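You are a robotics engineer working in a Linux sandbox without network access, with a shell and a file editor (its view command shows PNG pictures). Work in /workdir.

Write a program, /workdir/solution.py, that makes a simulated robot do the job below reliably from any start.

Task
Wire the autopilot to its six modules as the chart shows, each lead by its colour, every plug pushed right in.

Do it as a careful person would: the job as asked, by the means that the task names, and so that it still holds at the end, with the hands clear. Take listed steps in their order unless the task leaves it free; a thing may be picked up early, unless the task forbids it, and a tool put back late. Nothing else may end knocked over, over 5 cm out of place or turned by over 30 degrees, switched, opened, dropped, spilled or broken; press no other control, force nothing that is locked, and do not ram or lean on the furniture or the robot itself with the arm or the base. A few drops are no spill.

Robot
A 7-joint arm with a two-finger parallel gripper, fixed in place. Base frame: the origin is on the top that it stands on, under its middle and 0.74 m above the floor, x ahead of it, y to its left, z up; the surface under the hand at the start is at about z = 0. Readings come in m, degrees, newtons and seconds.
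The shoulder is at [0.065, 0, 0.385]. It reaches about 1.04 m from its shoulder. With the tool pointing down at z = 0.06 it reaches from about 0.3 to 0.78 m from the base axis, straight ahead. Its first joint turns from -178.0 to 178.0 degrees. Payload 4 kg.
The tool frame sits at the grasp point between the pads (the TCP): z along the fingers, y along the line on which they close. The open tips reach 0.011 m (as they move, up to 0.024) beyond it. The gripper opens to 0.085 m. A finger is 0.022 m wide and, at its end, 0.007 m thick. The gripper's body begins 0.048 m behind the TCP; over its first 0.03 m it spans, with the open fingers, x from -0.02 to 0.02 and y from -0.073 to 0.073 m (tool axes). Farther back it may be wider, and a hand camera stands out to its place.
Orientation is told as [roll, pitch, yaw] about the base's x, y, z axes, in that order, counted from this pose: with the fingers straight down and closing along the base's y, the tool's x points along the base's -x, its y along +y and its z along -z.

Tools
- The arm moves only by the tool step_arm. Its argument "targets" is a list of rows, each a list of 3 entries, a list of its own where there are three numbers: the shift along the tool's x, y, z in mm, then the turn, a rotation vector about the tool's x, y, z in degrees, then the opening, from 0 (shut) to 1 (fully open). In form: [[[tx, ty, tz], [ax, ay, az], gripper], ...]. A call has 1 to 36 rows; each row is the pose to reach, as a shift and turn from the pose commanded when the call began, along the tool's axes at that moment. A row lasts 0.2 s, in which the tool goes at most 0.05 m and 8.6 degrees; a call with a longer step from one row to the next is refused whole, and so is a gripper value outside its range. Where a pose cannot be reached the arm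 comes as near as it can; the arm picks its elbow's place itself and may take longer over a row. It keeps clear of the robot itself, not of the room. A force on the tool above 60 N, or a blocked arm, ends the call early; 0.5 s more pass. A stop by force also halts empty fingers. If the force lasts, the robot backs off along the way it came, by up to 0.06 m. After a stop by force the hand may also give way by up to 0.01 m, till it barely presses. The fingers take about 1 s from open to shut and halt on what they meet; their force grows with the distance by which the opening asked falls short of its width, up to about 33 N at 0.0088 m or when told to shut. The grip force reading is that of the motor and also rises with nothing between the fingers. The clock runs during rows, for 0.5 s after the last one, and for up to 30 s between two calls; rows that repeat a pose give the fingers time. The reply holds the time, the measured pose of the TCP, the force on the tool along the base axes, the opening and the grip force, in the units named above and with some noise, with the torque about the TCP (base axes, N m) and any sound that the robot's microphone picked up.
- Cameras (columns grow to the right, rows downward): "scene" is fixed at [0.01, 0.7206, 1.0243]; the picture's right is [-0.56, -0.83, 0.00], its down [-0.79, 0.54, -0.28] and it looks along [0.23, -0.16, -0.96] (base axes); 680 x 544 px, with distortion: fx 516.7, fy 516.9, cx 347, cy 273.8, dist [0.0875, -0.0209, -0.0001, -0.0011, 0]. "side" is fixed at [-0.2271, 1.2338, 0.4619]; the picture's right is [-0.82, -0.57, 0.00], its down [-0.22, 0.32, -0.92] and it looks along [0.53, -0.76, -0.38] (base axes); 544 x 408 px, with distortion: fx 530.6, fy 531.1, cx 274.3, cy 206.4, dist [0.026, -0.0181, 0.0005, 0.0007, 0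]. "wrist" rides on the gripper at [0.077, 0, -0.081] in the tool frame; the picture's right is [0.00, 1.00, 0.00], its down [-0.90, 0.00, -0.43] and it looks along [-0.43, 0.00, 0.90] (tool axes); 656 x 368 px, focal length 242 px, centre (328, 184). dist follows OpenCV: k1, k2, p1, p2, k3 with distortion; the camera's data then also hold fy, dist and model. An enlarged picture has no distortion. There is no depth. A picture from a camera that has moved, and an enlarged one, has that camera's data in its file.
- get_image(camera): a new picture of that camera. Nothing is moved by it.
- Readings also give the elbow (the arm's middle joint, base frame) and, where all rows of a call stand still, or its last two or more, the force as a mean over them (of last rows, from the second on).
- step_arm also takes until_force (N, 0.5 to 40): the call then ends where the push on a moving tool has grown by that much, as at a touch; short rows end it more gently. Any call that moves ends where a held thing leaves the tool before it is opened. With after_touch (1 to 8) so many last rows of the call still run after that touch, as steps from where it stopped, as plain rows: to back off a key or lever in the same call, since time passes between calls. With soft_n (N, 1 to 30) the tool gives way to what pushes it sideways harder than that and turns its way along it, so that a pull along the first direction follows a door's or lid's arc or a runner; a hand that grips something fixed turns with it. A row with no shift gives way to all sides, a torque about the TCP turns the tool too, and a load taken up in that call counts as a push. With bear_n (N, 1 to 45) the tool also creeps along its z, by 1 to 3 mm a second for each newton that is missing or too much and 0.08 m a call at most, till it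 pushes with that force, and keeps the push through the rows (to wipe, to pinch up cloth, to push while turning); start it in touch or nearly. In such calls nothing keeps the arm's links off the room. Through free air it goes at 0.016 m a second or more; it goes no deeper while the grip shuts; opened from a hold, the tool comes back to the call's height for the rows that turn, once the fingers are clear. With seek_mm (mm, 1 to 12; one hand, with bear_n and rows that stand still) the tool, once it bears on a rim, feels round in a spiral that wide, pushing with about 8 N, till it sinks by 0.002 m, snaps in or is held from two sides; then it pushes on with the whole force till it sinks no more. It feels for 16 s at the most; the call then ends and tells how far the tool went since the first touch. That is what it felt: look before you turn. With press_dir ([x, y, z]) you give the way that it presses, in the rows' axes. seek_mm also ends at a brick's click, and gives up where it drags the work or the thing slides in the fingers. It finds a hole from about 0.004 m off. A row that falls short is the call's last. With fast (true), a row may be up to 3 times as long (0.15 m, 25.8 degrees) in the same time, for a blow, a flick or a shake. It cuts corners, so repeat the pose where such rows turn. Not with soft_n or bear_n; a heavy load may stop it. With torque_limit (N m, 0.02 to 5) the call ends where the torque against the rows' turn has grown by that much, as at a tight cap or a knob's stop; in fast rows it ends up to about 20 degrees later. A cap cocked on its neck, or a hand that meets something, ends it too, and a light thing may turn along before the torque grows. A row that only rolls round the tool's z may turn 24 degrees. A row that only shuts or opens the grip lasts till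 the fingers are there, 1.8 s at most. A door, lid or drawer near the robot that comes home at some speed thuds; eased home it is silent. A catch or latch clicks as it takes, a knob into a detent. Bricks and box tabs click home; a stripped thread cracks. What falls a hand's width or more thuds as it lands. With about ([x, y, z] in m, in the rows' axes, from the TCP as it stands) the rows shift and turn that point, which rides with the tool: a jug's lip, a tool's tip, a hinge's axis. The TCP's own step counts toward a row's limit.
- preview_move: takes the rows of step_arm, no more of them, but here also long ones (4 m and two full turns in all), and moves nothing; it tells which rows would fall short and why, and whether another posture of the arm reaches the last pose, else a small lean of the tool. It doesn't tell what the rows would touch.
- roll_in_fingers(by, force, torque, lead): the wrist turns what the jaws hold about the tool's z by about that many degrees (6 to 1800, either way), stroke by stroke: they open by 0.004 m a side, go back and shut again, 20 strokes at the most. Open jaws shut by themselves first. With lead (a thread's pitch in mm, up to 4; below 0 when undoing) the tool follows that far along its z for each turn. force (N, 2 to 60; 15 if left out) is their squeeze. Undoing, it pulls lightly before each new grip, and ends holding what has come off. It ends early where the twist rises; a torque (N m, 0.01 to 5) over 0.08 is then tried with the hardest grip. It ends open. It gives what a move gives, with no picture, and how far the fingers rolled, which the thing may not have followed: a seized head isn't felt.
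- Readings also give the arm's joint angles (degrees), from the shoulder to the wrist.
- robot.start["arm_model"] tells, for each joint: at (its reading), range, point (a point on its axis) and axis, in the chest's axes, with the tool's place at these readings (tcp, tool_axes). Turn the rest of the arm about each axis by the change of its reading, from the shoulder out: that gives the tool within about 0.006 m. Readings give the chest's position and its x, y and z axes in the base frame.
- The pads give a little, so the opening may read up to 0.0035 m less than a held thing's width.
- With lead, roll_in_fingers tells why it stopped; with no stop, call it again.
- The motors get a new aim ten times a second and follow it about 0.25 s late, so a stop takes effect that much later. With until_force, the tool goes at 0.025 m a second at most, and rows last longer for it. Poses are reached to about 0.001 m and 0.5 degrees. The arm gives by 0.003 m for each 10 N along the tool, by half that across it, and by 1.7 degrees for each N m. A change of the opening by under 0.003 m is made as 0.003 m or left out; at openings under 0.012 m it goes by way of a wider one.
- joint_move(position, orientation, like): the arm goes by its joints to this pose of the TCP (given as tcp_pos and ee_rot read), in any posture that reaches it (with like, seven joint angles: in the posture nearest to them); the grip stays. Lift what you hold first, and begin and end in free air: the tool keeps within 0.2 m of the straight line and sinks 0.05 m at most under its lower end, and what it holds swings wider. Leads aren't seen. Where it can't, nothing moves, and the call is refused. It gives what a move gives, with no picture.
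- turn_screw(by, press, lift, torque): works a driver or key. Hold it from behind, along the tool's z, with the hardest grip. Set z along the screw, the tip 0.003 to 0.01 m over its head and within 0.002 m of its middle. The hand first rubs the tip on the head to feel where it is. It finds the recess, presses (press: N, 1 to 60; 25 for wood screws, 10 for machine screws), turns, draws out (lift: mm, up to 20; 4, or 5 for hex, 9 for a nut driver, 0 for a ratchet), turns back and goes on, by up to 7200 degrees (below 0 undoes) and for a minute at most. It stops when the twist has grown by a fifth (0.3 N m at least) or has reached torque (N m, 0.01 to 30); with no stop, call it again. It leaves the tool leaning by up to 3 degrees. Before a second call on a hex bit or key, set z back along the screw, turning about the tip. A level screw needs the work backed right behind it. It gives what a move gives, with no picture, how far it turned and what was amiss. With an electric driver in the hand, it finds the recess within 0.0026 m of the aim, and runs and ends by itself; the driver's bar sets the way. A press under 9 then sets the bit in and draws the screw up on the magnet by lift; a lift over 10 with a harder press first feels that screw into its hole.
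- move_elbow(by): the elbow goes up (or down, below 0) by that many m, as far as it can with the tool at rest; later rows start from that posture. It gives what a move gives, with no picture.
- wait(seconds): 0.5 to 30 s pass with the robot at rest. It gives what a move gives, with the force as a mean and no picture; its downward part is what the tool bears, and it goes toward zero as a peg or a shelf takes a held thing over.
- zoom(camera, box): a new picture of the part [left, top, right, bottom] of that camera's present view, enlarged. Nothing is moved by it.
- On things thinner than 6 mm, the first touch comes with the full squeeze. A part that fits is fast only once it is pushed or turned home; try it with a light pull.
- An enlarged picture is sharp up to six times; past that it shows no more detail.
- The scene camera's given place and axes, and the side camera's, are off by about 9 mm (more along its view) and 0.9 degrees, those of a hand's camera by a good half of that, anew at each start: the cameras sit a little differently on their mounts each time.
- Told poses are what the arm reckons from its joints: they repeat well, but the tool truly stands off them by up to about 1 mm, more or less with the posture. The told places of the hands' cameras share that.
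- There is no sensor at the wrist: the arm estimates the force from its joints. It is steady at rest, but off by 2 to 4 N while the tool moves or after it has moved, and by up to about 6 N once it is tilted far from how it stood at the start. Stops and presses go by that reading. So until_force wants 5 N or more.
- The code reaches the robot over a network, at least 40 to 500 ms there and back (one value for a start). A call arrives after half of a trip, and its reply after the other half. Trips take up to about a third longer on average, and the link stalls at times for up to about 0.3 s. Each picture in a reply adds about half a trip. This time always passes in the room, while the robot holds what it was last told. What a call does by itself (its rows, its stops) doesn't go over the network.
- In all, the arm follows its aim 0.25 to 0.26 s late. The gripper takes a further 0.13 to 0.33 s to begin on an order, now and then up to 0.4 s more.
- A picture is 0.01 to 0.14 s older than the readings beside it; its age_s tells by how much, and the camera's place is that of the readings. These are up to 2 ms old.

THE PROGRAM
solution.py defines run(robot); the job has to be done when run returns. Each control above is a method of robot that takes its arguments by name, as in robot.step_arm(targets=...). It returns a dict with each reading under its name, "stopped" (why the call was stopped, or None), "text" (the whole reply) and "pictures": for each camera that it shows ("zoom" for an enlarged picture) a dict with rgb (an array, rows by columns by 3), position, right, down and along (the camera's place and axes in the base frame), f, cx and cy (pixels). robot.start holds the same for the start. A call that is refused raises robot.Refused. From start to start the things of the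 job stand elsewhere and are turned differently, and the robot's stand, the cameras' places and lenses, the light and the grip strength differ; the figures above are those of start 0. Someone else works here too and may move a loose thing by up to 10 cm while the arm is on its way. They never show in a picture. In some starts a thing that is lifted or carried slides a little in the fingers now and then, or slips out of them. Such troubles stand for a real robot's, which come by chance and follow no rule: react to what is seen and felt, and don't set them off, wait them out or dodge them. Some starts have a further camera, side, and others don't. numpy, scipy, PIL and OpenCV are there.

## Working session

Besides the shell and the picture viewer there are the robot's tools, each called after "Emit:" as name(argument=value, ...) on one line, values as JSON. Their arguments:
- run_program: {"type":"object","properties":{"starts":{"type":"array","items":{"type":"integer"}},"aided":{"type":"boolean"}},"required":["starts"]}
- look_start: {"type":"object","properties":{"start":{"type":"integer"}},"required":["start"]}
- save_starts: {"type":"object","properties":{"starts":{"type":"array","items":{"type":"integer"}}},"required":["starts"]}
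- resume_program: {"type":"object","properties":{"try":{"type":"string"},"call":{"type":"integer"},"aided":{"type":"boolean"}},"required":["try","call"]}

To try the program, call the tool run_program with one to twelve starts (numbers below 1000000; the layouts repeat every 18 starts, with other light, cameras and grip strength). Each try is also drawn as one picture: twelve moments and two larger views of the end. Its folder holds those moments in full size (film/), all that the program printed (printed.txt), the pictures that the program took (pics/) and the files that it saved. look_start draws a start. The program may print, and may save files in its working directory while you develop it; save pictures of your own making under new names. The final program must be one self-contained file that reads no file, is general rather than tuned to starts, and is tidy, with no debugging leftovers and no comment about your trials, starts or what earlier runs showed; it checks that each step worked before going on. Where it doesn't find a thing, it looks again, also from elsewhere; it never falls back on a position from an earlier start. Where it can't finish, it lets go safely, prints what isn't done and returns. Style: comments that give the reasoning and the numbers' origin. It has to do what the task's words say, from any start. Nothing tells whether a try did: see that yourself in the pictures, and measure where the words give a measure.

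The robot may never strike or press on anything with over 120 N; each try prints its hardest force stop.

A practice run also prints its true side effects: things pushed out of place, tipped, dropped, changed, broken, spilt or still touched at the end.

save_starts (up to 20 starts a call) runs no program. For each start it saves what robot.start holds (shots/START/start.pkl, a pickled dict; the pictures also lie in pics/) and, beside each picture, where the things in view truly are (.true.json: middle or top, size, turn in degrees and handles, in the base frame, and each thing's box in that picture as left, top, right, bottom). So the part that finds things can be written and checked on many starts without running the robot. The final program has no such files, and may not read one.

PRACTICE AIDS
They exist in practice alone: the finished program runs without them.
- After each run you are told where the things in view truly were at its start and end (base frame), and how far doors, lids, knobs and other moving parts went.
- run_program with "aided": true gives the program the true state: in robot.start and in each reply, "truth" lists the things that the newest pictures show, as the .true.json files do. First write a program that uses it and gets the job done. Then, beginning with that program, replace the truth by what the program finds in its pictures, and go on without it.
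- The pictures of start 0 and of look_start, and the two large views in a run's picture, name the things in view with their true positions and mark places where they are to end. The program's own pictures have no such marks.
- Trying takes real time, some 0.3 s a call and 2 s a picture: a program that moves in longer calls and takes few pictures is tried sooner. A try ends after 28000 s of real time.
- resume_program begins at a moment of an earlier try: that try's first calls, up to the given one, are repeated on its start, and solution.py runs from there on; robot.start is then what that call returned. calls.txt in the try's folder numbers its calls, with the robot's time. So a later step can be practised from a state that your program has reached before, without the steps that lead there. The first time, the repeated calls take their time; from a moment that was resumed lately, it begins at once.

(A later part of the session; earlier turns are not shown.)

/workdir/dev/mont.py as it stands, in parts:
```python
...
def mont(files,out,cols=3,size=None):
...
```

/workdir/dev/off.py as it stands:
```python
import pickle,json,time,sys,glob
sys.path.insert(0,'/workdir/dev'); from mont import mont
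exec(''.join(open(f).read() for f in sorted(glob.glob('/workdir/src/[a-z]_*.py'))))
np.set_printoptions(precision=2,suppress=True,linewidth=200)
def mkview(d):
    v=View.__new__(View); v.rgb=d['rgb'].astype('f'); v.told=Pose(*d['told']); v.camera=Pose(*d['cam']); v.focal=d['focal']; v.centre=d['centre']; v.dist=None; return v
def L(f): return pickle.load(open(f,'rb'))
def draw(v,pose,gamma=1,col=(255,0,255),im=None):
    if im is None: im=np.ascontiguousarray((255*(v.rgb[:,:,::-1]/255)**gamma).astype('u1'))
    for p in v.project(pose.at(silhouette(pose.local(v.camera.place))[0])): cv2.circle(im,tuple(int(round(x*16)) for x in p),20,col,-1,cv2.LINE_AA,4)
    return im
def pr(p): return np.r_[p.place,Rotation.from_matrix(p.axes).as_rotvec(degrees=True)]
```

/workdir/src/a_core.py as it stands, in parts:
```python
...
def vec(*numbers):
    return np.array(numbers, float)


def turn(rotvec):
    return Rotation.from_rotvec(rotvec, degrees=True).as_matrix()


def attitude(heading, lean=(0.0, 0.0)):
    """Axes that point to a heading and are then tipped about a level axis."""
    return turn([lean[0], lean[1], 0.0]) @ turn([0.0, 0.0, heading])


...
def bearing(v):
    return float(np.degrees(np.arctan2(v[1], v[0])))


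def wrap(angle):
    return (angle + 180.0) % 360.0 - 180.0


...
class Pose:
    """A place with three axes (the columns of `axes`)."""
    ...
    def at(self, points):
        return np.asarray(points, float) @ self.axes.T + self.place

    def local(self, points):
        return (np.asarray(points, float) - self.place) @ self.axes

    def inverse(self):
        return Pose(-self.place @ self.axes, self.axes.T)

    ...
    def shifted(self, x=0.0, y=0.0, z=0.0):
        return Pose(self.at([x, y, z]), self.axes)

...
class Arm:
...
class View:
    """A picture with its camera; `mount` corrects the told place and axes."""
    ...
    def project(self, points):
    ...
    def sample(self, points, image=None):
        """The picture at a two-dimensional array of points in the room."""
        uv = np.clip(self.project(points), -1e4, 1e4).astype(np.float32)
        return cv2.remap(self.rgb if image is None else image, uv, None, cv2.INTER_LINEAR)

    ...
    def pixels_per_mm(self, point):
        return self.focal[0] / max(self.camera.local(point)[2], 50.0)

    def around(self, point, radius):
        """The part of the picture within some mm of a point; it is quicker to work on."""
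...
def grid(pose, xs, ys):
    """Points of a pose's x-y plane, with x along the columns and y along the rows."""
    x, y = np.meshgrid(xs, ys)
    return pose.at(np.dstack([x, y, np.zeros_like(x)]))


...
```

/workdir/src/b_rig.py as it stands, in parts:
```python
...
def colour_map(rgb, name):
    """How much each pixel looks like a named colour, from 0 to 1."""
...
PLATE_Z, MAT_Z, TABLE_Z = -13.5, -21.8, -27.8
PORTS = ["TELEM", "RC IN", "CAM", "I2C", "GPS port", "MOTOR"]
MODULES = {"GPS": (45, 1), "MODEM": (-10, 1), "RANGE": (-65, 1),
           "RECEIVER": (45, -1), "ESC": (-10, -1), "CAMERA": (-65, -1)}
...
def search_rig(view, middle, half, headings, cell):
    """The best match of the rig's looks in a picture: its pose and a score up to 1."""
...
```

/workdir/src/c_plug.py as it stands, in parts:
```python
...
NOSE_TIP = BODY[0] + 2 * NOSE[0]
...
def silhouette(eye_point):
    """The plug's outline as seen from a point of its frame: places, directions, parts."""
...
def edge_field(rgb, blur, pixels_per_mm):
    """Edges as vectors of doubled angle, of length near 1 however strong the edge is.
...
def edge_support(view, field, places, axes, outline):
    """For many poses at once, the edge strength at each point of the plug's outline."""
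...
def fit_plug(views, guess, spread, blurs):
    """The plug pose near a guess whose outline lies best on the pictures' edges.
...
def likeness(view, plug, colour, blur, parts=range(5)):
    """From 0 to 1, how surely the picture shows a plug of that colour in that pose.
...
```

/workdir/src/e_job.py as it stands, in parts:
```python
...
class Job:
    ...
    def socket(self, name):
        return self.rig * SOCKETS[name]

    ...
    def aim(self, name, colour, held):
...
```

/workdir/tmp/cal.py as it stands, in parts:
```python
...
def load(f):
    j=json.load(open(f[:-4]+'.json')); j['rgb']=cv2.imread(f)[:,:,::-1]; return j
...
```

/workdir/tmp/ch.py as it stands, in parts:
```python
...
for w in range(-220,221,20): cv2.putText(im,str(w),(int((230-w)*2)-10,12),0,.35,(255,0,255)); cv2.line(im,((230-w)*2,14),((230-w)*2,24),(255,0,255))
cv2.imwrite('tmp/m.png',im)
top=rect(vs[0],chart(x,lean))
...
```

Emit:
resume_program(try="013_start4", call=40)

```text
start 4: the program ran to its end; ended at 141 s after 26 calls; force stops 0; side effects: rig blue lead b is still touched; picture: runs/016_start4/film.png
truly, at the start (base frame, m): red signal lead middle [0.3, 0.72, 0.011]; red plug middle [0.419, 0.72, 0.014], turned 90.0 degrees; red plug middle [0.18, 0.72, 0.014], turned 90.0 degrees; yellow signal lead middle [0.3, 0.185, 0.011]; yellow plug middle [0.419, 0.185, 0.014], turned 90.0 degrees; yellow plug middle [0.18, 0.185, 0.014], turned 90.0 degrees; blue signal lead middle [0.3, 0.615, 0.011]; blue plug middle [0.419, 0.615, 0.014], turned 90.0 degrees; blue plug middle [0.18, 0.615, 0.014], turned 90.0 degrees; green signal lead middle [0.3, 0.08, 0.011]; green plug middle [0.419, 0.08, 0.014], turned 90.0 degrees; green plug middle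 [0.18, 0.08, 0.014], turned 90.0 degrees; white signal lead middle [0.3, 0.133, 0.011]; white plug middle [0.419, 0.133, 0.014], turned 90.0 degrees; white plug middle [0.18, 0.133, 0.014], turned 90.0 degrees; purple signal lead middle [0.3, 0.667, 0.011]
truly, at the end (base frame, m): red signal lead middle [0.3, 0.72, 0.011]; red plug middle [0.419, 0.72, 0.014], turned 90.0 degrees; red plug middle [0.18, 0.72, 0.014], turned 90.0 degrees; yellow signal lead middle [0.3, 0.185, 0.011]; yellow plug middle [0.419, 0.185, 0.014], turned 90.0 degrees; yellow plug middle [0.18, 0.185, 0.014], turned 90.0 degrees; blue signal lead middle [0.243, 0.396, 0.021]; blue plug middle [0.136, 0.35, 0.009], turned -64.0 degrees; blue plug middle [0.359, 0.414, 0.032], turned -90.0 degrees; green signal lead middle [0.3, 0.08, 0.011]; green plug middle [0.42, 0.08, 0.014], turned 90.0 degrees; green plug middle [0.18, 0.08, 0.014], turned 90.0 degrees; white signal lead middle [0.3, 0.133, 0.011]; white plug middle [0.42, 0.133, 0.014], turned 90.0 degrees; white plug middle [0.18, 0.133, 0.014], turned 90.0 degrees; purple signal lead middle [0.3, 0.667, 0.011]
u 0 0 3.5s [5.9 0.7 0.1] [-1.1  0.2  0.1] snap | stopped in row 14: the force on the tool changed by as much as was asked; the commanded pose now lies on the row's line, as far along as the tool got | []
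   back 1.8s [-15.4  -0.4   0.4] [ 0.6 -0.9 -2. ] pop | None | []
u 0 2.5 4.1s [6.2 0.4 0.3] [-0.8 -1.1 -1.6] snap | stopped in row 15: the force on the tool changed by as much as was asked; the commanded pose now lies on the row's line, as far along as the tool got | []
   back 1.8s [-15.9  -0.7   2.4] [ 2.4 -1.6 -0.8] pop | None | []
u 1 -1 3.9s [6.2 0.7 0.4] [-0.6 -1.4 -0.7] snap | stopped in row 15: the force on the tool changed by as much as was asked; the commanded pose now lies on the row's line, as far along as the tool got | []
   back 1.8s [-15.4   0.4   0.8] [ 1.2 -1.7 -1.4] pop | None | []
s 0 0 5.2s [6.6 0.5 0.4] [-7.8 -1.   0.2] snap | stopped in row 3: it sank and bears again, or is held from two sides; the commanded pose is now the measured one | ['the tool went since the first touch: [0.007, 0.0003, 0.0008]']
   back 1.9s [-15.8   0.3   1.1] [ 0.1 -0.2 -0.1] pop | None | []
s 0 2.5 3.2s [8.2 0.3 0.6] [-6.9 -0.   0.1] snap | stopped in row 3: it sank and bears again, or is held from two sides; the commanded pose is now the measured one | ['the tool went since the first touch: [0.0103, 0.0001, 0.0008]']
   back 1.8s [-13.5   0.8   1.6] [ 0.3 -1.7 -1.3] pop | None | []
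s 2.5 -2 14.2s [7.2 0.6 0.4] [-6.8 -0.1 -0.7] None | stopped in row 3: it sank and bears again, or is held from two sides; the commanded pose is now the measured one | ['the tool went since the first touch: [0.0074, -0.0022, 0.0044]']
   back 1.8s [-15.    0.2   2.4] [ 0.8 -2.2 -2.4] None | None | []
s -2 3 6.2s [8.5 0.3 0.6] [-7.7  0.1 -0.9] snap | stopped in row 3: it sank and bears again, or is held from two sides; the commanded pose is now the measured one | ['the tool went since the first touch: [0.008, 0.0025, -0.0013]']
   back 1.8s [-13.6   0.6   1.9] [ 0.9 -0.8 -1.5] pop | None | []
u 0 0 3.7s [8.9 0.4 0.5] [-14.1  -2.    4.5] snap | None | []
   back 2.2s [-13.5   0.3   1. ] [ 1.8  0.6 -1.1] pop | None | []
```

```bash
cd /workdir; cat > src/d_chart.py <<'E'


# ------------------------------------------------------------------ the chart

# The sheet leans back behind the autopilot. Its frame: x up along it, y to the left.
CHART_FOOT = vec(174.0, 0.0, TABLE_Z)
CHART_LEAN, CHART_HALF_WIDTH, CHART_TOP = 27.0, 212.0, 245.0
# The drawing shows the rig from above, each module as a box of its own colour, and a
# 13 mm square in a lead's colour at each socket. Places are measured on the sheet.
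CHART_BOXES = {"blue": (113, 155), "teal": (54, 157), "red": (170, -156), "green": (112, -157)}
CHART_SQUARES = {name: (206, 79 - 32.1 * k) for k, name in enumerate(PORTS)}
CHART_SQUARES.update({"GPS": (177, 119), "MODEM": (119, 120), "RANGE": (60, 122),
                      "RECEIVER": (162, -122), "ESC": (104, -123), "CAMERA": (45, -124)})
LEADS = ["red", "yellow", "green", "blue", "purple", "white"]


def find_chart(view, rig):
    """Where the chart's foot stands, by the best match of its coloured boxes."""
    maps = {name: cv2.GaussianBlur(colour_map(view.rgb, name), (0, 0), 1.0) for name in CHART_BOXES}
    foot = rig.shifted(*CHART_FOOT)
    for step, count, degrees in ((10.0, 11, 4.0), (2.0, 5, 1.0)):
        shifts = grid(foot, *[step * np.arange(-count, count + 1)] * 2).reshape(-1, 1, 3)
        tried = []
        for heading in foot.heading + degrees * np.arange(-4, 5):
            sheet = chart_sheet(Pose([0, 0, 0], attitude(heading)))
            score = 0.0
            for name, (x, y) in CHART_BOXES.items():
                box = grid(sheet.shifted(x, y), np.linspace(-17, 17, 5), np.linspace(-25, 25, 6))
                score = score + view.sample(shifts + box.reshape(-1, 3), maps[name]).mean(1)
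            tried.append((score.max(), Pose(shifts[score.argmax(), 0], attitude(heading))))
        foot = max(tried, key=lambda t: t[0])[1]
    return foot


def chart_sheet(foot):
    return foot * Pose([0, 0, 0], turn([0, CHART_LEAN - 90, 0]))


def read_chart(view, foot):
    """The colour that belongs in each socket, or None if the chart can't be made out."""
    window, wiring = np.arange(-3, 4), {}
    for name, (x, y) in CHART_SQUARES.items():
        square = view.sample(grid(chart_sheet(foot).shifted(x, y), window, window))
        votes = {colour: colour_map(square, colour).mean() for colour in LEADS}
        wiring[name] = max(votes, key=votes.get)
    # A misplaced sample would fall on the pale paper, and white would come up twice.
    once_each = all(sorted(wiring[name] for name in ends) == sorted(LEADS) for ends in (PORTS, MODULES))
    return wiring if once_each else None
E
cat > tmp/t1.py <<'E'
exec(open('dev/off.py').read())
err=np.zeros(6); 
for k in (21,22):
  for d in ([0,0,0],[8,-6,2],[60,70,-8],[-80,-30,10]):
    rig=Pose([300+d[0],400+d[1],30.8],attitude(d[2]))
    v=View(L(f'runs/003_start4/v{k}.pkl')['pic'],err); t=time.time()
    f=find_chart(v,rig); w=read_chart(v,f); print(k,pr(f),w and list(w.values()),round(time.time()-t,2))
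print(pr(v.camera),pr(View(L(f'runs/003_start4/v21.pkl')['pic'],err).camera))
for s in range(18):
    st=L(f'shots/{s}/start.pkl'); v=View(st['pictures']['scene'])
    rig,sc=search_rig(v, vec(300, 0, 0), 800, np.arange(0, 360, 3), 5.0)
    f=find_chart(v,rig); w=read_chart(v,f)
    sh=Arm(type('R',(),{'start':st})).shoulder
    r=lambda p:np.linalg.norm((rig.at([*p,0])-sh)[:2])
    print(s,pr(rig)[[0,1,5]],round(sc,2),pr(rig.inverse()*f)[[0,1,5]],bool(w),'wind %.0f'%wrap(rig.heading-bearing(rig.place-sh)),'r loose',np.round([r((-138,y)) for y in (-60,60)]),'ports',np.round([r((70,y)) for y in (-72,72)]),'mods',np.round([r((45,y)) for y in (-100,100)]), 'start',st['tcp_pos'])
E
python3 tmp/t1.py
```

```text
21 [474. 402.   3.   0.   0.   1.] ['red', 'yellow', 'blue', 'green', 'white', 'purple', 'white', 'red', 'green', 'yellow', 'purple', 'blue'] 0.1
21 [475.83 401.86   3.     0.     0.     1.  ] ['red', 'yellow', 'blue', 'green', 'white', 'purple', 'white', 'red', 'green', 'yellow', 'purple', 'blue'] 0.12
21 [475.83 401.23   3.     0.     0.     1.  ] ['red', 'yellow', 'blue', 'green', 'white', 'purple', 'white', 'red', 'green', 'yellow', 'purple', 'blue'] 0.1
21 [473.95 402.33   3.     0.     0.     1.  ] ['red', 'yellow', 'blue', 'green', 'white', 'purple', 'white', 'red', 'green', 'yellow', 'purple', 'blue'] 0.11
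22 [474. 404.   3.   0.   0.   1.] ['red', 'yellow', 'blue', 'green', 'white', 'purple', 'white', 'red', 'green', 'yellow', 'purple', 'blue'] 0.1
22 [473.76 403.79   3.     0.     0.     1.  ] ['red', 'yellow', 'blue', 'green', 'white', 'purple', 'white', 'red', 'green', 'yellow', 'purple', 'blue'] 0.12
22 [473.83 403.23   3.     0.     0.     1.  ] ['red', 'yellow', 'blue', 'green', 'white', 'purple', 'white', 'red', 'green', 'yellow', 'purple', 'blue'] 0.11
22 [473.95 402.33   3.     0.     0.     1.  ] ['red', 'yellow', 'blue', 'green', 'white', 'purple', 'white', 'red', 'green', 'yellow', 'purple', 'blue'] 0.12
[234.9  399.9  378.6  103.78 103.72  38.11] [315.9  400.3  342.3   97.54  97.12  45.87]
0 [305. 500.   0.] 0.6 [192. -14.   0.] True wind -64 r loose [452. 570.] ports [529. 651.] mods [491. 665.] start [0.0409, 0.4449, 0.2819]
1 [530. 115. -48.] 0.65 [179.87  31.72   4.  ] False wind -62 r loose [375. 493.] ports [459. 578.] mods [422. 590.] start [0.275, 0.3268, 0.3559]
2 [290. 430.   0.] 0.68 [186.   8.   1.] False wind -62 r loose [379. 497.] ports [463. 581.] mods [426. 594.] start [-0.0792, 0.4468, 0.2634]
3 [300. 450.   0.] 0.54 [172.   6.   0.] True wind -63 r loose [404. 522.] ports [488. 607.] mods [450. 619.] start [0.1979, 0.4108, 0.2702]
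4 [315. 410.  -3.] 0.67 [180.15   7.73   3.  ] True wind -61 r loose [380. 497.] ports [468. 585.] mods [430. 597.] start [0.5131, 0.1799, 0.3286]
5 [300. 470.   0.] 0.68 [186.  -2.   1.] False wind -63 r loose [428. 545.] ports [508. 629.] mods [471. 642.] start [0.4966, 0.2231, 0.2656]
6 [510. 105. -51.] 0.6 [192.14  47.87   5.  ] True wind -65 r loose [364. 483.] ports [439. 560.] mods [401. 573.] start [0.5046, -0.2021, 0.3005]
7 [280. 465.   0.] 0.63 [182. -16.   1.] True wind -65 r loose [413. 532.] ports [486. 609.] mods [449. 623.] start [0.1076, 0.447, 0.2839]
8 [ 510. -185.   42.] 0.65 [184.   2.   1.] True wind 64 r loose [500. 382.] ports [581. 461.] mods [594. 423.] start [0.5224, 0.1928, 0.2618]
9 [285. 375.   3.] 0.69 [186.  -8.  -2.] False wind -57 r loose [323. 439.] ports [428. 537.] mods [390. 547.] start [0.2864, 0.3262, 0.3621]
10 [280. 455.  -3.] 0.65 [192.  24.   1.] True wind -68 r loose [415. 534.] ports [478. 604.] mods [441. 619.] start [0.5027, 0.274, 0.2636]
11 [280. 350.   0.] 0.65 [190. -28.   0.] True wind -58 r loose [299. 417.] ports [397. 509.] mods [360. 519.] start [-0.0599, 0.4558, 0.3003]
12 [295. 440.  -3.] 0.51 [176.41  14.15   4.  ] True wind -66 r loose [400. 518.] ports [472. 594.] mods [434. 608.] start [0.2919, 0.4581, 0.3096]
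13 [275. 405.  -3.] 0.68 [192.  74.   1.] True wind -65 r loose [365. 484.] ports [436. 558.] mods [399. 572.] start [0.5142, 0.2303, 0.3175]
14 [535. 115. -48.] 0.67 [177.99  30.28   2.  ] True wind -62 r loose [383. 501.] ports [467. 586.] mods [430. 598.] start [0.528, -0.1289, 0.3241]
15 [500. 180. -45.] 0.66 [200. -20.   1.] False wind -68 r loose [386. 505.] ports [449. 574.] mods [412. 589.] start [0.5376, 0.0769, 0.3018]
16 [295. 510.  -3.] 0.64 [173.86  12.     4.  ] False wind -69 r loose [469. 588.] ports [529. 656.] mods [492. 672.] start [0.3224, 0.4373, 0.2579]
17 [275. 505.  -3.] 0.6 [177.71   4.27   3.  ] True wind -70 r loose [457. 577.] ports [510. 639.] mods [473. 656.] start [-0.0268, 0.4588, 0.2726]
```

```bash
cd /workdir; cat >> src/c_plug.py <<'E'


def triangulate_plug(views, guess):
    """A plug's pose from two close pictures.

    Each is fitted by itself, so that a slight error in a camera's pose can't smear the
    outline; the two lines of sight then give the place.
    """
    fits = [fit_plug([view], guess, [3, 3, 2, 8, 8, 8], (1.2, 0.6, 0.3, 0.15)) for view in views]
    rays = [fit.place - view.camera.place for fit, view in zip(fits, views)]
    across = [np.eye(3) - np.outer(ray, ray) / (ray @ ray) for ray in rays]
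    place = np.linalg.solve(sum(across), sum(a @ fit.place for a, fit in zip(across, fits)))
    return Pose(place, Rotation.from_matrix([fit.axes for fit in fits]).mean().as_matrix()), fits
E
cat > tmp/t2.py <<'E'
exec(open('dev/off.py').read())
def ang(p): 
    return np.degrees([np.arcsin(p.axes[2,1]),np.arcsin(-p.axes[2,0])])
for s,rig in ((8,Pose([530,-185.2,30.9],attitude(44.8))),(4,Pose([300.1,400.1,30.7],attitude(-.5)))):
  for f in sorted(glob.glob(f'runs/013_start{s}/d*plug.pkl')):
    d=L(f); vs=[mkview(v) for v in d['views']]; t=time.time()
    p,fits=triangulate_plug(vs,Pose(*d['guess'])); o=Pose(*d['plug'])
    print(s,d['colour'][:4],'old',rig.local(o.place).round(1),ang(o).round(1),'new',rig.local(p.place).round(1),ang(p).round(1),[ang(x).round(1) for x in fits],'z',np.round([rig.local(x.place)[2] for x in fits],1),np.round([likeness(v,x,d['colour'],.3) for v,x in zip(vs,fits)],2),'gap %.1f'%np.linalg.norm(fits[0].place-fits[1].place),round(time.time()-t,1))
E
python3 tmp/t2.py
```

```text
8 blue old [116.  215.4 -17.5] [ 0.2 -0.2] new [115.9 215.4 -17.4] [-0.5 -0.3] [array([-0.6, -0.3]), array([-0.4, -0.3])] z [-18.2 -18.8] [0.71 0.77] gap 1.1 0.7
8 blue old [-135.8  -64.5  -15.7] [-0.8  6.4] new [-135.8  -64.5  -15.7] [0.1 6.1] [array([0.4, 6.2]), array([-0.1,  5.9])] z [-17.3 -17.4] [0.71 0.74] gap 1.3 0.7
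8 gree old [-114.9 -320.7  -16.7] [ 0.4 -0.1] new [-114.8 -320.7  -16.4] [ 0.4 -0.4] [array([ 0.6, -0.6]), array([ 0.1, -0.3])] z [-17.8 -18. ] [0.7  0.69] gap 0.9 0.7
8 gree old [-138.9   60.1  -16.6] [0.1 5.9] new [-138.9   60.1  -16.5] [-0.3  5.7] [array([0. , 5.8]), array([-0.6,  5.6])] z [-17.1 -17.2] [0.68 0.59] gap 0.5 0.6
8 yell old [-115.3 -215.4  -16.5] [ 0.  -0.5] new [-115.2 -215.4  -16.5] [-0.2 -0.4] [array([ 0. , -0.5]), array([-0.5, -0.3])] z [-17.8 -17.8] [0.71 0.76] gap 1.1 0.7
8 yell old [-133.7  -43.   -16.4] [-0.3  5.2] new [-133.7  -42.9  -16.5] [-0.2  5.4] [array([-0.2,  5.2]), array([-0.1,  5.6])] z [-17.  -17.4] [0.75 0.73] gap 0.7 0.6
8 whit old [-114.5 -267.5  -16.8] [ 0.1 -0.1] new [-114.5 -267.5  -16.8] [ 0.1 -0.6] [array([ 0.3, -0.6]), array([-0.1, -0.5])] z [-17.9 -18.2] [0.69 0.76] gap 1.0 0.6
8 whit old [-137.5   33.6  -15.5] [-0.1  6.3] new [-137.5   33.6  -15.5] [0.  5.5] [array([0.2, 5.6]), array([-0.2,  5.5])] z [-16.7 -16.9] [0.72 0.71] gap 1.0 0.7
8 red old [115.7 320.2 -17.3] [0.6 0. ] new [115.7 320.1 -17.1] [-0.3 -0.3] [array([-0.6, -0.1]), array([ 0. , -0.5])] z [-18.2 -18.8] [0.71 0.79] gap 1.2 0.7
8 red old [-127.1  -24.5  -16.3] [-1.   5.5] new [-127.1  -24.5  -16.2] [-0.2  5.6] [array([-0.2,  5.5]), array([-0.2,  5.8])] z [-17.7 -17.9] [0.7  0.73] gap 1.3 0.7
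8 purp old [115.5 267.  -17.6] [ 0.5 -0.3] new [115.8 267.  -17.6] [-0.1 -0.3] [array([-0.5, -0.1]), array([ 0.2, -0.5])] z [-17.5 -18.2] [0.67 0.76] gap 0.8 0.7
8 purp old [-130.    20.8  -16.3] [-0.1  6.1] new [-130.    20.8  -16.2] [-0.   5.8] [array([0. , 5.8]), array([-0.1,  5.7])] z [-16.9 -17.3] [0.72 0.68] gap 0.8 0.6
4 blue old [-118.1  215.   -16.9] [-0.8 -0. ] new [-118.6  215.1  -16.8] [0.3 0. ] [array([ 0.5, -0.1]), array([0.2, 0.2])] z [-18.  -17.8] [0.7  0.69] gap 1.3 0.6
4 blue old [-134.8  -64.4  -15.7] [-0.5  7.1] new [-135.3  -64.6  -15.7] [0.2 6.5] [array([0.7, 6.5]), array([-0.2,  6.6])] z [-17.  -17.2] [0.7  0.75] gap 1.5 0.6
4 gree old [ 119.1 -319.7  -17.6] [-0.3  0. ] new [ 119.8 -319.8  -17.6] [-0.3 -0. ] [array([-0.3, -0.3]), array([-0.3,  0.3])] z [-17.9 -17.8] [0.72 0.65] gap 1.3 0.5
4 gree old [-123.8   87.6  -16.4] [ 2.  -0.2] new [-124.    87.3  -15.2] [-0.6  7.3] [array([-0.7,  7.7]), array([-0.4,  7. ])] z [-15.6 -16.8] [0.6  0.61] gap 2.1 0.5
4 gree old [-123.4   87.4  -16.6] [ 0.8 -0.8] new [-123.7   87.1  -15.7] [-0.2  6.5] [array([0.1, 5.9]), array([-0.4,  7.2])] z [-15.4 -16.9] [0.37 0.6 ] gap 3.0 0.5
4 gree old [-123.9   87.   -15.7] [-0.7  7.5] new [-124.2   87.3  -15.7] [-0.4  7.1] [array([-0.7,  7.3]), array([-0.1,  6.9])] z [-15.9 -16.9] [0.61 0.62] gap 1.7 0.5
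4 yell old [ 118.  -214.3  -16.4] [-0.7  0.3] new [ 118.5 -214.4  -16.4] [-0.2 -0.5] [array([-0. , -0.7]), array([-0.4, -0.3])] z [-17.8 -17.9] [0.8  0.72] gap 1.5 0.5
4 yell old [-138.   -33.4  -16.2] [-0.6  5.8] new [-138.3  -33.5  -16.2] [0.1 5.2] [array([-0.1,  5.1]), array([0.2, 5.3])] z [-17.3 -17.2] [0.74 0.72] gap 1.0 0.5
4 whit old [ 118.7 -266.4  -17.2] [-0.2  0.1] new [ 119.4 -266.5  -17.3] [0. 0.] [array([-0. , -0.4]), array([0. , 0.5])] z [-17.5 -17.6] [0.79 0.67] gap 1.4 0.5
4 whit old [-132.8   43.1  -16.7] [-0.3  6.7] new [-133.3   43.5  -16.8] [-0.1  6.3] [array([-0. ,  6.2]), array([-0.3,  6.4])] z [-16.7 -16.7] [0.63 0.72] gap 1.2 0.5
4 red old [-119.   320.2  -16. ] [1.9 1.1] new [-118.9  320.3  -15.8] [-0.   0.4] [array([-0. ,  0.2]), array([-0.1,  0.5])] z [-18.1 -18.6] [0.76 0.7 ] gap 1.8 0.7
4 red old [-137.7   -1.7  -15.3] [-1.2  7.1] new [-138.3   -1.9  -15.2] [0.3 6.2] [array([0.8, 6.1]), array([-0.2,  6.3])] z [-17.5 -17.8] [0.71 0.69] gap 2.4 0.5
4 purp old [-118.7  266.7  -18.7] [0.1 0.5] new [-119.8  266.9  -18.8] [-0.3  0.3] [array([0. , 0.4]), array([-0.6,  0.2])] z [-18.2 -17.5] [0.72 0.65] gap 2.0 0.6
4 purp old [-123.5   35.2  -17.4] [-0.7  5.8] new [-122.7   34.7  -17.3] [-0.5  6.4] [array([-0.1,  6.5]), array([-0.8,  6.3])] z [-17.  -16.5] [0.65 0.69] gap 1.7 0.5
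```

```bash
cd /workdir; python3 - <<'E'
import json,numpy as np
for s in range(18):
    t=json.load(open(f'shots/{s}/pics/000_scene.true.json'))['things']
    out=[]
    for c in ('red','blue','green','white'):
        p=[x['centre'] for x in t if x['name']==c+' plug']
        if len(p)==2: out.append(round(1000*np.linalg.norm(np.subtract(*p))))
    print(s,out,sorted(set(x['name'] for x in t if 'plug' not in x['name'] and 'lead' not in x['name'])))
E
```

```text
0 [239, 239, 239, 239] []
1 [239, 239, 239, 239] []
2 [239, 239, 239, 239] []
3 [239, 239, 239, 239] []
4 [239, 239, 239, 239] []
5 [239, 239, 239, 239] []
6 [239, 239, 238, 238] []
7 [239, 239, 239, 239] []
8 [239, 240, 240, 238] []
9 [239, 239, 239, 239] []
10 [239, 239, 239, 239] []
11 [238, 239, 239, 239] []
12 [239, 239, 239, 239] []
13 [239, 239, 239, 239] []
14 [240, 240, 239, 238] []
15 [239, 239, 238, 238] []
16 [239, 239, 239, 239] []
17 [239, 239, 239, 239] []
```

```bash
cd /workdir; cat > tmp/t3.py <<'E'
exec(open('dev/off.py').read())
ims=[]
for s in (8,4,0):
  for f in sorted(glob.glob(f'runs/013_start{s}/d*aim.pkl'))[:1]+sorted(glob.glob(f'runs/013_start{s}/d*aim.pkl'))[4:5]:
    d=L(f); v=mkview(d['view']); h=Pose(*d['hand'])
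    im=draw(v,Pose(*d['plug']),.7)
    for x in (-11,11):
        for y in (-14,-7,7,14):
            cv2.circle(im,tuple(v.project(h.at([x,y,-24])).round().astype(int).tolist()),3,(0,255,255),-1)
    cv2.putText(im,f[5:]+str(h.local(Pose(*d['plug']).place).round(1)),(4,16),0,.5,(255,0,255),1); ims.append(im)
mont(ims,'tmp/m.png',2)
E
python3 tmp/t3.py; grep -h " rig \| plug " runs/013_start0/log.txt | cut -c1-140
```

```text
  23.3 rig [282.9 509.   30.7   0.    0.    2.1] [-0.  -3.2  1.   0.3  0.2  0. ] 30.70
  44.0 plug blue [-115.5  214.9  -16.8   -1.    -0.   180. ] [0.70, 0.69]
  94.7 plug blue [-134.2  -63.3  -16.1    9.4    3.1 -142.7] [0.69, 0.75]
 136.5 plug green [ 115.4 -320.7  -16.6   -0.4    0.    -0.2] [0.67, 0.56]
 183.1 plug green [-125.    83.6  -16.3   -8.6    3.9  138.8] [0.31, 0.63]
 228.2 plug yellow [ 114.8 -214.6  -16.2   -2.2    1.2   -0.6] [0.77, 0.51]
 272.0 plug yellow [-136.2  -34.4  -15.6    8.     3.5 -148.1] [0.66, 0.72]
 329.2 plug red [-116.1  319.6  -17.     1.3    1.9 -180. ] [0.71, 0.42]
 362.0 plug purple [-116.5  266.8  -16.5    0.7   -0.9 -180. ] [0.67, 0.52]
 416.3 plug purple [-119.7   36.2  -15.7   -9.3    3.3  145.8] [0.36, 0.67]
```

View /workdir/tmp/m.png

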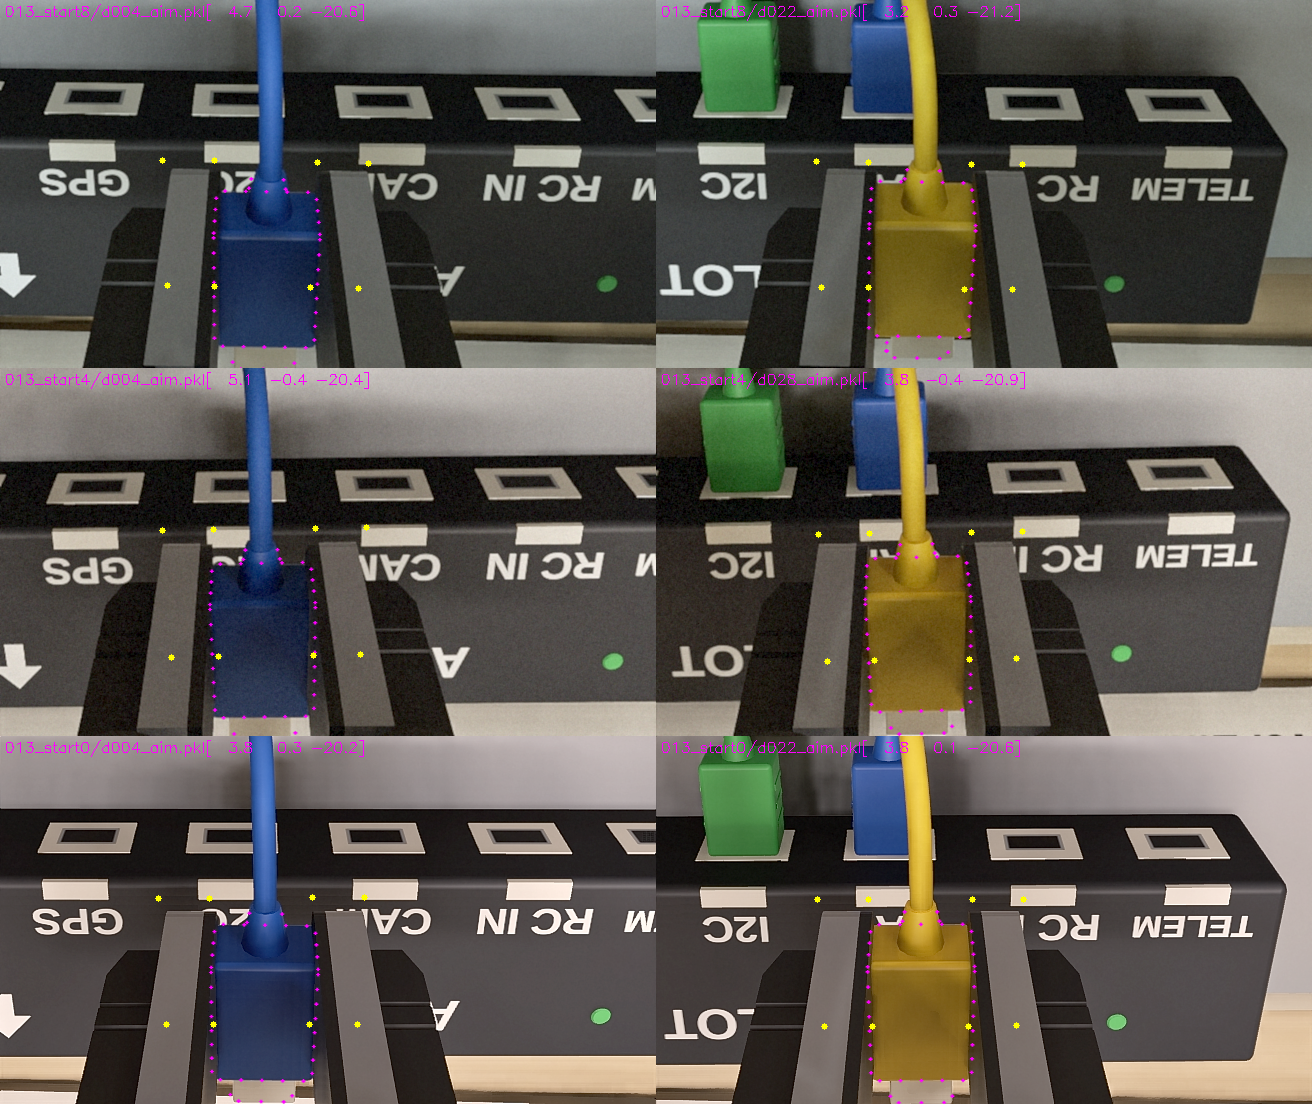

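```bash
cd /workdir; cat > tmp/t4.py <<'E'
exec(open('dev/off.py').read())
np.set_printoptions(precision=1)
def sup(v,p):
    v=v.around(p.place,40); f=edge_field(v.rgb,.3,v.pixels_per_mm(p.place))
    return edge_support(v,f,p.place[None],p.axes[None],silhouette(p.local(v.camera.place))).mean()
for s in (8,4,0):
  for f in sorted(glob.glob(f'runs/013_start{s}/d*aim.pkl'))[::1]:
    d=L(f); v=mkview(d['view']); h=Pose(*d['hand']); held=Pose(*d['held'])
    out=[]
    for dz in (0,3,-3):
        p=fit_plug([v],h*held.shifted(z=dz),[1.5,.3,2,5,3,1],(1.2,.6,.3,.15))
        out.append(str(pr(h.inverse()*p))+' %.2f'%sup(v,p))
    print(s,d['colour'][:3],d['name'][:5],held.place,*out)
E
python3 tmp/t4.py
```

```text
8 blu CAM [  4.    0.  -20.3] [  4.8   0.3 -20.7   0.8  -0.1   0.5] 0.41 [  3.9   0.2 -19.7   0.6   1.1   0.6] 0.39 [  6.    0.5 -21.9   0.8  -1.   -0.3] 0.50
8 blu CAMER [  4.4   0.  -21.1] [  4.9  -0.2 -23.9   0.1  -0.5  -0.2] 0.52 [  3.9  -0.3 -22.7  -0.7   0.2   0.3] 0.48 [  5.5  -0.2 -24.5  -0.3  -1.   -0.2] 0.52
8 gre I2C [  4.1   0.  -22.5] [  2.9   0.3 -23.5  -2.4  -0.4  -0.2] 0.29 [  3.    0.5 -20.6   5.6   0.9  -0. ] 0.30 [  4.3   0.6 -25.   -1.2  -2.    0.6] 0.37
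8 gre RANGE [  3.7   0.  -20.2] [  4.2   0.3 -21.    0.2   0.4   0.5] 0.46 [  3.2   0.2 -19.9   0.2   1.2   0.6] 0.42 [  5.4   0.6 -22.5  -0.1  -1.1   0.2] 0.55
8 yel RC IN [  3.6   0.  -20.5] [  4.7   0.9 -22.9  -2.2  -0.5   0.3] 0.61 [  2.7   0.3 -20.7   0.1   1.   -0.3] 0.43 [  5.7   0.8 -24.1   0.   -0.9   0.4] 0.58
8 yel RECEI [  3.6   0.  -20.4] [  3.5   0.1 -23.1   0.8  -0.7  -0.6] 0.63 [  4.8  -0.1 -19.3   4.    1.2  -0.4] 0.36 [  3.9   0.1 -23.5   0.6  -1.1  -0.6] 0.62
8 whi GPS p [  3.3   0.  -20. ] [  4.5   0.5 -21.9   0.8  -1.1  -0.1] 0.56 [  3.8   0.4 -21.    0.4  -0.3  -0.2] 0.54 [  5.1   0.6 -22.6   0.6  -1.8  -0.2] 0.59
8 whi GPS [  4.    0.  -19.4] [  6.2   0.  -16.9  -0.2  -0.4  -2.5] 0.44 [  5.6   0.  -16.3  -0.1  -0.7  -2.5] 0.43 [  3.4   0.2 -23.7  -0.2   0.   -2.7] 0.53
8 red TELEM [  3.3   0.  -20.3] [  3.3   0.3 -20.9   0.1   1.   -1.2] 0.49 [  2.3   0.2 -19.8   0.4   1.4   0.2] 0.46 [  3.6   0.8 -21.4  -1.3  -0.   -0.4] 0.60
8 red MODEM [  3.    0.  -19.9] [  4.8   0.2 -21.6  -0.4  -0.5   0.3] 0.59 [  3.1   0.5 -19.5  -1.8   2.2  -0.3] 0.60 [  5.4   0.2 -22.2  -0.2  -1.1   0.1] 0.61
8 pur MOTOR [  4.    0.  -20.7] [  2.6   0.  -19.7   0.    0.1  -0.4] 0.40 [  1.8  -0.  -18.7   0.1   1.    0.5] 0.43 [  4.9   0.5 -22.    0.9  -0.6  -0.4] 0.50
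8 pur ESC [  2.9   0.  -21.3] [  4.1  -0.2 -22.7   0.4  -0.8  -0.7] 0.59 [  3.2  -0.2 -21.6   0.7   0.4  -0.9] 0.56 [  4.5  -0.1 -23.2   0.2  -1.7  -0.5] 0.60
4 blu CAM [  4.4   0.  -20.6] [  6.1  -0.5 -21.2   0.6   1.8  -0.3] 0.42 [  3.9  -0.4 -19.1  -1.2   0.5  -0.1] 0.34 [  6.6  -0.5 -21.8   0.7   0.9  -0.4] 0.44
4 blu CAMER [  4.3   0.  -20.2] [  5.9  -0.5 -21.4   0.1  -0.1  -0.3] 0.43 [  5.4  -0.5 -20.8  -0.1   1.   -0.2] 0.44 [  6.7  -0.5 -22.3   0.4  -1.4  -0.6] 0.42
4 gre I2C [  3.3   0.  -20. ] [  4.1  -0.4 -20.4   1.1  -1.9   0.4] 0.39 [  2.9  -0.3 -19.   -0.3  -0.5  -0.6] 0.32 [  5.2  -0.4 -21.6   0.8  -2.6  -0.1] 0.42
4 gre RANGE [  3.7   0.  -20.3] [  3.5   0.3 -19.7  -1.3   2.7  -0.3] 0.19 [  1.4  -0.2 -17.    4.1   3.2   0.1] 0.29 [  4.4   0.4 -20.7  -1.4   2.3  -0.6] 0.18
4 yel RC IN [  3.4   0.  -20.1] [  4.5  -0.5 -21.7  -0.3   0.7  -0. ] 0.50 [  3.6  -0.5 -20.6  -2.5   1.6  -0.6] 0.53 [  5.5  -0.5 -22.9  -0.3  -0.1  -0.4] 0.50
4 yel RECEI [  4.1   0.  -20.5] [  5.5  -0.2 -22.    2.5  -1.4  -0.7] 0.55 [  4.6  -0.2 -21.    3.8  -0.5  -0.7] 0.59 [  5.9  -0.2 -22.6   1.5  -2.6  -0.8] 0.57
4 whi GPS p [  3.8   0.  -19.8] [  5.4  -0.6 -21.    0.1  -0.8   0.3] 0.41 [  4.9  -0.5 -20.4   0.3  -0.4   0.4] 0.41 [  6.2  -0.9 -22.4   4.4  -2.1  -0.5] 0.55
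4 whi GPS [  3.8   0.  -20.4] [  5.9  -0.4 -18.2  -1.1  -1.    0.2] 0.32 [  4.4  -0.4 -16.6   0.1  -0.5   1.2] 0.35 [  4.   -0.6 -24.1   0.6  -2.7   0.3] 0.39
4 red TELEM [  3.3   0.  -19.6] [  4.3  -0.3 -20.6  -0.1   0.5   0.2] 0.40 [  3.1  -0.4 -19.6  -2.1   0.8  -0.2] 0.44 [  5.5  -0.3 -22.2   1.1  -0.4  -0. ] 0.43
4 red MODEM [  3.5   0.  -20.4] [  4.7  -0.8 -20.    0.3   2.8   0.6] 0.48 [  3.8  -0.8 -18.9  -0.2   3.9   0.7] 0.47 [  6.   -0.7 -21.7  -0.1   0.3  -0.6] 0.47
4 pur MOTOR [  3.3   0.  -20.7] [  4.   -0.2 -19.7  -0.8  -1.3   1.3] 0.33 [  3.2  -0.7 -18.6   0.7   0.3  -0.4] 0.35 [  2.3  -0.4 -23.9  -0.1  -5.8  -0.4] 0.26
4 pur ESC [  3.5   0.  -20.1] [  4.4  -0.5 -23.1   0.7  -0.4  -1.1] 0.57 [  5.   -0.6 -19.2   4.    0.2  -0.2] 0.44 [  5.5  -0.3 -24.3   0.7  -0.4  -0.2] 0.58
0 blu CAM [  3.5   0.  -19.6] [  4.3   0.3 -20.8   1.6   1.4  -0.5] 0.43 [  2.8   0.4 -19.    0.6   2.3  -0.7] 0.39 [  5.7   0.7 -22.4  -0.5  -0.2  -0.4] 0.46
0 blu CAMER [  2.8   0.  -19.5] [  3.8  -0.1 -20.5   0.5  -1.   -1. ] 0.52 [  3.2   0.4 -19.6  -0.5   0.6   0.7] 0.51 [  5.   -0.1 -21.8   0.5  -3.3  -0.7] 0.55
0 gre I2C [  3.5   0.  -20.1] [  3.9   0.3 -21.2   0.3   0.2  -0. ] 0.46 [  2.9   0.3 -19.9   0.6   1.7  -0. ] 0.41 [  5.5   0.1 -22.9   0.3  -0.5   0. ] 0.49
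0 gre RANGE [  3.3   0.  -20.3] [  5.3  -0.2 -20.7   0.4  -1.7  -0.3] 0.45 [  4.8  -0.2 -20.1   0.9  -0.5  -0.1] 0.44 [  4.8   0.  -24.6  -2.7  -0.4  -0.6] 0.48
0 yel RC IN [  3.3   0.  -20. ] [  4.9   0.1 -22.   -1.3  -1.   -0. ] 0.51 [  4.5   0.1 -21.5  -1.1  -0.4   0. ] 0.49 [  5.8   0.3 -23.   -0.9  -2.6  -0.3] 0.50
0 yel RECEI [  3.2   0.  -20.5] [  4.6   0.4 -21.9   0.4   0.    0.3] 0.53 [  3.3   0.3 -20.3   0.2   1.3   0.2] 0.48 [  5.3   0.4 -22.7   0.4  -1.2   0.1] 0.53
0 pur MOTOR [  4.5   0.  -22.2] [  5.1   0.5 -24.5  -0.6  -1.8  -1. ] 0.41 [  3.2   0.2 -21.7   3.8   1.1  -0.1] 0.38 [  4.4  -0.1 -27.6   3.7   1.2  -1.3] 0.40
0 pur ESC [  2.5   0.  -21.2] [  3.4  -0.4 -22.1   0.4  -3.2   0.5] 0.39 [  4.6  -0.1 -18.1   0.9   1.6  -0.8] 0.38 [  4.3  -0.3 -23.2  -0.1  -4.3   0.3] 0.42
```

```bash
cd /workdir; cat >> src/c_plug.py <<'E'


def fit_held_plug(view, expected):
    """A held plug's pose and the mean edge strength on it.

    The fingers fix its middle and its heading, and crowd its sides with edges of their
    own, so only the edges that run across it are used. One picture can't tell a shift
    along the plug from one along the fingers; it is taken to be the first.
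    """
    # x, z and the spans in y of: back below and beside the cone, back top, front top, nose.
    edges = [(-9.8, -4.8, (3.6, 5.6)), (-9.8, 4.8, (1, 3, 5)), (9.8, 4.8, (1, 3, 5)), (NOSE_TIP, 2, (2,))]
    places = np.array([(x, side * y, z) for x, z, ys in edges for y in ys for side in (1, -1)])
    outline = places, np.tile([0.0, 1.0, 0.0], (len(places), 1))
    view = view.around(expected.place, 40.0)
    field = edge_field(view.rgb, 0.4, view.pixels_per_mm(expected.place))
    shift, roll, pitch = (m.ravel() for m in np.meshgrid(
        np.arange(-10, 10.1, 0.25), np.arange(-24, 24.1, 1.5), np.arange(-24, 24.1, 3.0)))
    middles = expected.at(np.outer(shift, [1, 0, 0]))
    axes = expected.axes @ turn(np.c_[roll, pitch, 0 * roll])
    support = np.concatenate([edge_support(view, field, middles[part], axes[part], outline).mean(1)
                              for part in np.array_split(np.arange(len(shift)), 4)])
    # Where the picture leaves it open, the plug has stayed as it was.
    best = np.argmax(support - 0.01 * abs(shift) - 0.003 * abs(roll) - 0.008 * abs(pitch))
    return Pose(middles[best], axes[best]), float(support[best])
E
cat > tmp/t4.py <<'E'
exec(open('dev/off.py').read())
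np.set_printoptions(precision=1)
ims=[]
for s in (8,4,0):
  for f in sorted(glob.glob(f'runs/013_start{s}/d*aim.pkl'))[::1]:
    d=L(f); v=mkview(d['view']); h=Pose(*d['hand']); held=Pose(*d['held'])
    out=[];t=time.time()
    for g in (held,held*Pose([4,0,0],turn([15,0,0])),held*Pose([-3,0,0],turn([0,12,0]))):
        p,sc=fit_held_plug(v,h*g)
        out.append(str(pr(h.inverse()*p)[[0,2,3,4]])+' %.2f'%sc)
        if g is held and (abs(pr(h.inverse()*p)[3:]).max()>3.1 or abs(h.local(p.place)[0]-held.place[0])>2): ims.append(draw(v,p,.7)[:,170:490])
    print(s,d['colour'][:3],d['name'][:5],held.place[[0,2]],*out,round(time.time()-t,1))
mont(ims,'tmp/m.png',5)
E
python3 tmp/t4.py
```

```text
8 blu CAM [  4.  -20.3] [  4.8 -20.3  -0.    3. ] 0.70 [  4.8 -20.3   1.5   3. ] 0.68 [  5.7 -21.3  -0.    3. ] 0.68 0.7
8 blu CAMER [  4.4 -21.1] [  2.6 -21.1  -0.    3. ] 0.64 [  2.6 -21.1  -0.    3. ] 0.64 [  2.8 -21.4  -1.5   3. ] 0.65 0.7
8 gre I2C [  4.1 -22.5] [  2.4 -22.5 -10.5   3. ] 0.57 [  2.4 -22.5  -9.    3. ] 0.56 [  2.6 -22.8  -8.9   3. ] 0.59 0.7
8 gre RANGE [  3.7 -20.2] [  3.7 -20.2  -0.    3. ] 0.66 [  3.7 -20.2   1.5   3. ] 0.65 [  4.6 -21.1  -0.    3. ] 0.71 0.7
8 yel RC IN [  3.6 -20.5] [  2.9 -20.5  -0.    3. ] 0.60 [  2.4 -20.5   1.5   0. ] 0.57 [  3.5 -21.1  -0.    3. ] 0.61 0.6
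8 yel RECEI [  3.6 -20.4] [  1.1 -20.4   0.    0. ] 0.62 [  1.1 -20.4   1.5  -0. ] 0.62 [  1.8 -20.7   0.    3. ] 0.63 0.6
8 whi GPS p [  3.3 -20. ] [  3.1 -20.    1.5   3. ] 0.46 [  3.1 -20.    1.5   3. ] 0.45 [  3.7 -20.8   0.    3. ] 0.43 0.6
8 whi GPS [  4.  -19.4] [  3.7 -19.4  -1.5   3. ] 0.42 [  3.7 -19.4  -0.    3. ] 0.41 [  4.4 -20.1  -1.5   3. ] 0.43 0.6
8 red TELEM [  3.3 -20.3] [  2.5 -20.3   0.    0. ] 0.67 [  2.5 -20.3  -0.    0. ] 0.67 [  3.5 -21.   -0.    3. ] 0.71 0.6
8 red MODEM [  3.  -19.9] [  3.5 -19.9  -0.    3. ] 0.79 [  3.5 -19.9  -0.    3. ] 0.79 [  4.4 -20.9  -0.    3. ] 0.81 0.6
8 pur MOTOR [  4.  -20.7] [  4.  -20.7  -0.    3. ] 0.67 [  4.  -20.7  -0.    3. ] 0.66 [  4.6 -21.4   0.    3. ] 0.65 0.6
8 pur ESC [  2.9 -21.3] [  2.6 -21.3   0.    0. ] 0.68 [  2.6 -21.3  -0.    0. ] 0.68 [  3.8 -22.1  -0.    3. ] 0.68 0.6
4 blu CAM [  4.4 -20.6] [  5.6 -20.6   3.    3. ] 0.46 [  5.6 -20.6   4.5   3. ] 0.46 [  6.5 -21.7   3.    3. ] 0.46 0.5
4 blu CAMER [  4.3 -20.2] [  5.1 -20.2   0.    3. ] 0.63 [  5.1 -20.2  -0.    3. ] 0.63 [  5.7 -21.1   0.    3. ] 0.66 0.6
4 gre I2C [  3.3 -20. ] [  4.1 -20.    3.   -0. ] 0.49 [  4.1 -20.    4.5   0. ] 0.49 [  4.7 -20.9   1.5  -0. ] 0.55 0.6
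4 gre RANGE [  3.7 -20.3] [  3.7 -20.3   4.5  -0. ] 0.37 [  3.7 -20.3   6.   -0. ] 0.37 [  4.7 -21.1  -3.    3. ] 0.40 0.7
4 yel RC IN [  3.4 -20.1] [  3.1 -20.1   0.    3. ] 0.55 [  3.1 -20.1  -0.    3. ] 0.55 [  3.8 -20.8   0.    3. ] 0.53 0.7
4 yel RECEI [  4.1 -20.5] [  4.4 -20.5  -0.    3. ] 0.70 [  4.4 -20.5   1.5   3. ] 0.71 [  5.1 -21.3  -0.    3. ] 0.68 0.7
4 whi GPS p [  3.8 -19.8] [  4.3 -19.8  -1.5  -0. ] 0.35 [  4.3 -19.8   6.    0. ] 0.33 [  0.3 -19.7  -0.   18. ] 0.36 0.6
4 whi GPS [  3.8 -20.4] [  3.8 -20.4   0.   -3. ] 0.28 [  3.8 -20.4  -1.5  -3. ] 0.28 [  4.4 -21.2  -1.5   3. ] 0.27 0.6
4 red TELEM [  3.3 -19.6] [  3.6 -19.6   1.5   3. ] 0.46 [  3.6 -19.6   1.5   3. ] 0.46 [  4.2 -20.4   1.5   3. ] 0.48 0.6
4 red MODEM [  3.5 -20.4] [  4.7 -20.4   0.    0. ] 0.46 [  5.  -20.4   1.5   3. ] 0.50 [  6.1 -21.6  -0.    3. ] 0.52 0.6
4 pur MOTOR [  3.3 -20.7] [  5.1 -20.7  -1.5  -0. ] 0.54 [  5.1 -20.7  -1.5  -0. ] 0.54 [  6.2 -21.9   0.   -0. ] 0.59 0.6
4 pur ESC [  3.5 -20.1] [  1.8 -20.1   0.    0. ] 0.68 [  1.8 -20.1   0.   -0. ] 0.67 [  2.2 -20.5   0.   -0. ] 0.70 0.6
0 blu CAM [  3.5 -19.6] [  3.5 -19.6   1.5   3. ] 0.65 [  3.5 -19.6   3.    3. ] 0.64 [  4.2 -20.4   1.5   3. ] 0.71 0.6
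0 blu CAMER [  2.8 -19.5] [  3.  -19.5   1.5   3. ] 0.70 [  3.  -19.5   1.5   3. ] 0.69 [  3.9 -20.3  -0.    3. ] 0.67 0.6
0 gre I2C [  3.5 -20.1] [  3.3 -20.1   0.    3. ] 0.66 [  3.3 -20.1  -0.    3. ] 0.66 [  3.7 -20.8   0.    3. ] 0.69 0.7
0 gre RANGE [  3.3 -20.3] [  5.  -20.3  -0.   -3. ] 0.64 [  5.  -20.3  -0.   -3. ] 0.64 [  5.9 -21.5  -0.   -3. ] 0.71 0.6
0 yel RC IN [  3.3 -20. ] [  3.3 -20.   -0.    3. ] 0.70 [  3.3 -20.    1.5   3. ] 0.68 [  4.  -20.8  -0.    3. ] 0.70 0.6
0 yel RECEI [  3.2 -20.5] [  3.7 -20.5   0.    3. ] 0.69 [  3.7 -20.5   1.5   3. ] 0.68 [  4.3 -21.4   0.    3. ] 0.70 0.6
0 pur MOTOR [  4.5 -22.2] [  3.7 -22.2   7.5   3. ] 0.55 [  3.7 -22.2   9.    3. ] 0.55 [  4.2 -22.7   7.5   3. ] 0.56 0.6
0 pur ESC [  2.5 -21.2] [  7.7 -21.2   0.    0. ] 0.63 [  7.7 -21.2  -0.    0. ] 0.63 [  9.3 -23.3   0.   -6. ] 0.66 0.6
```

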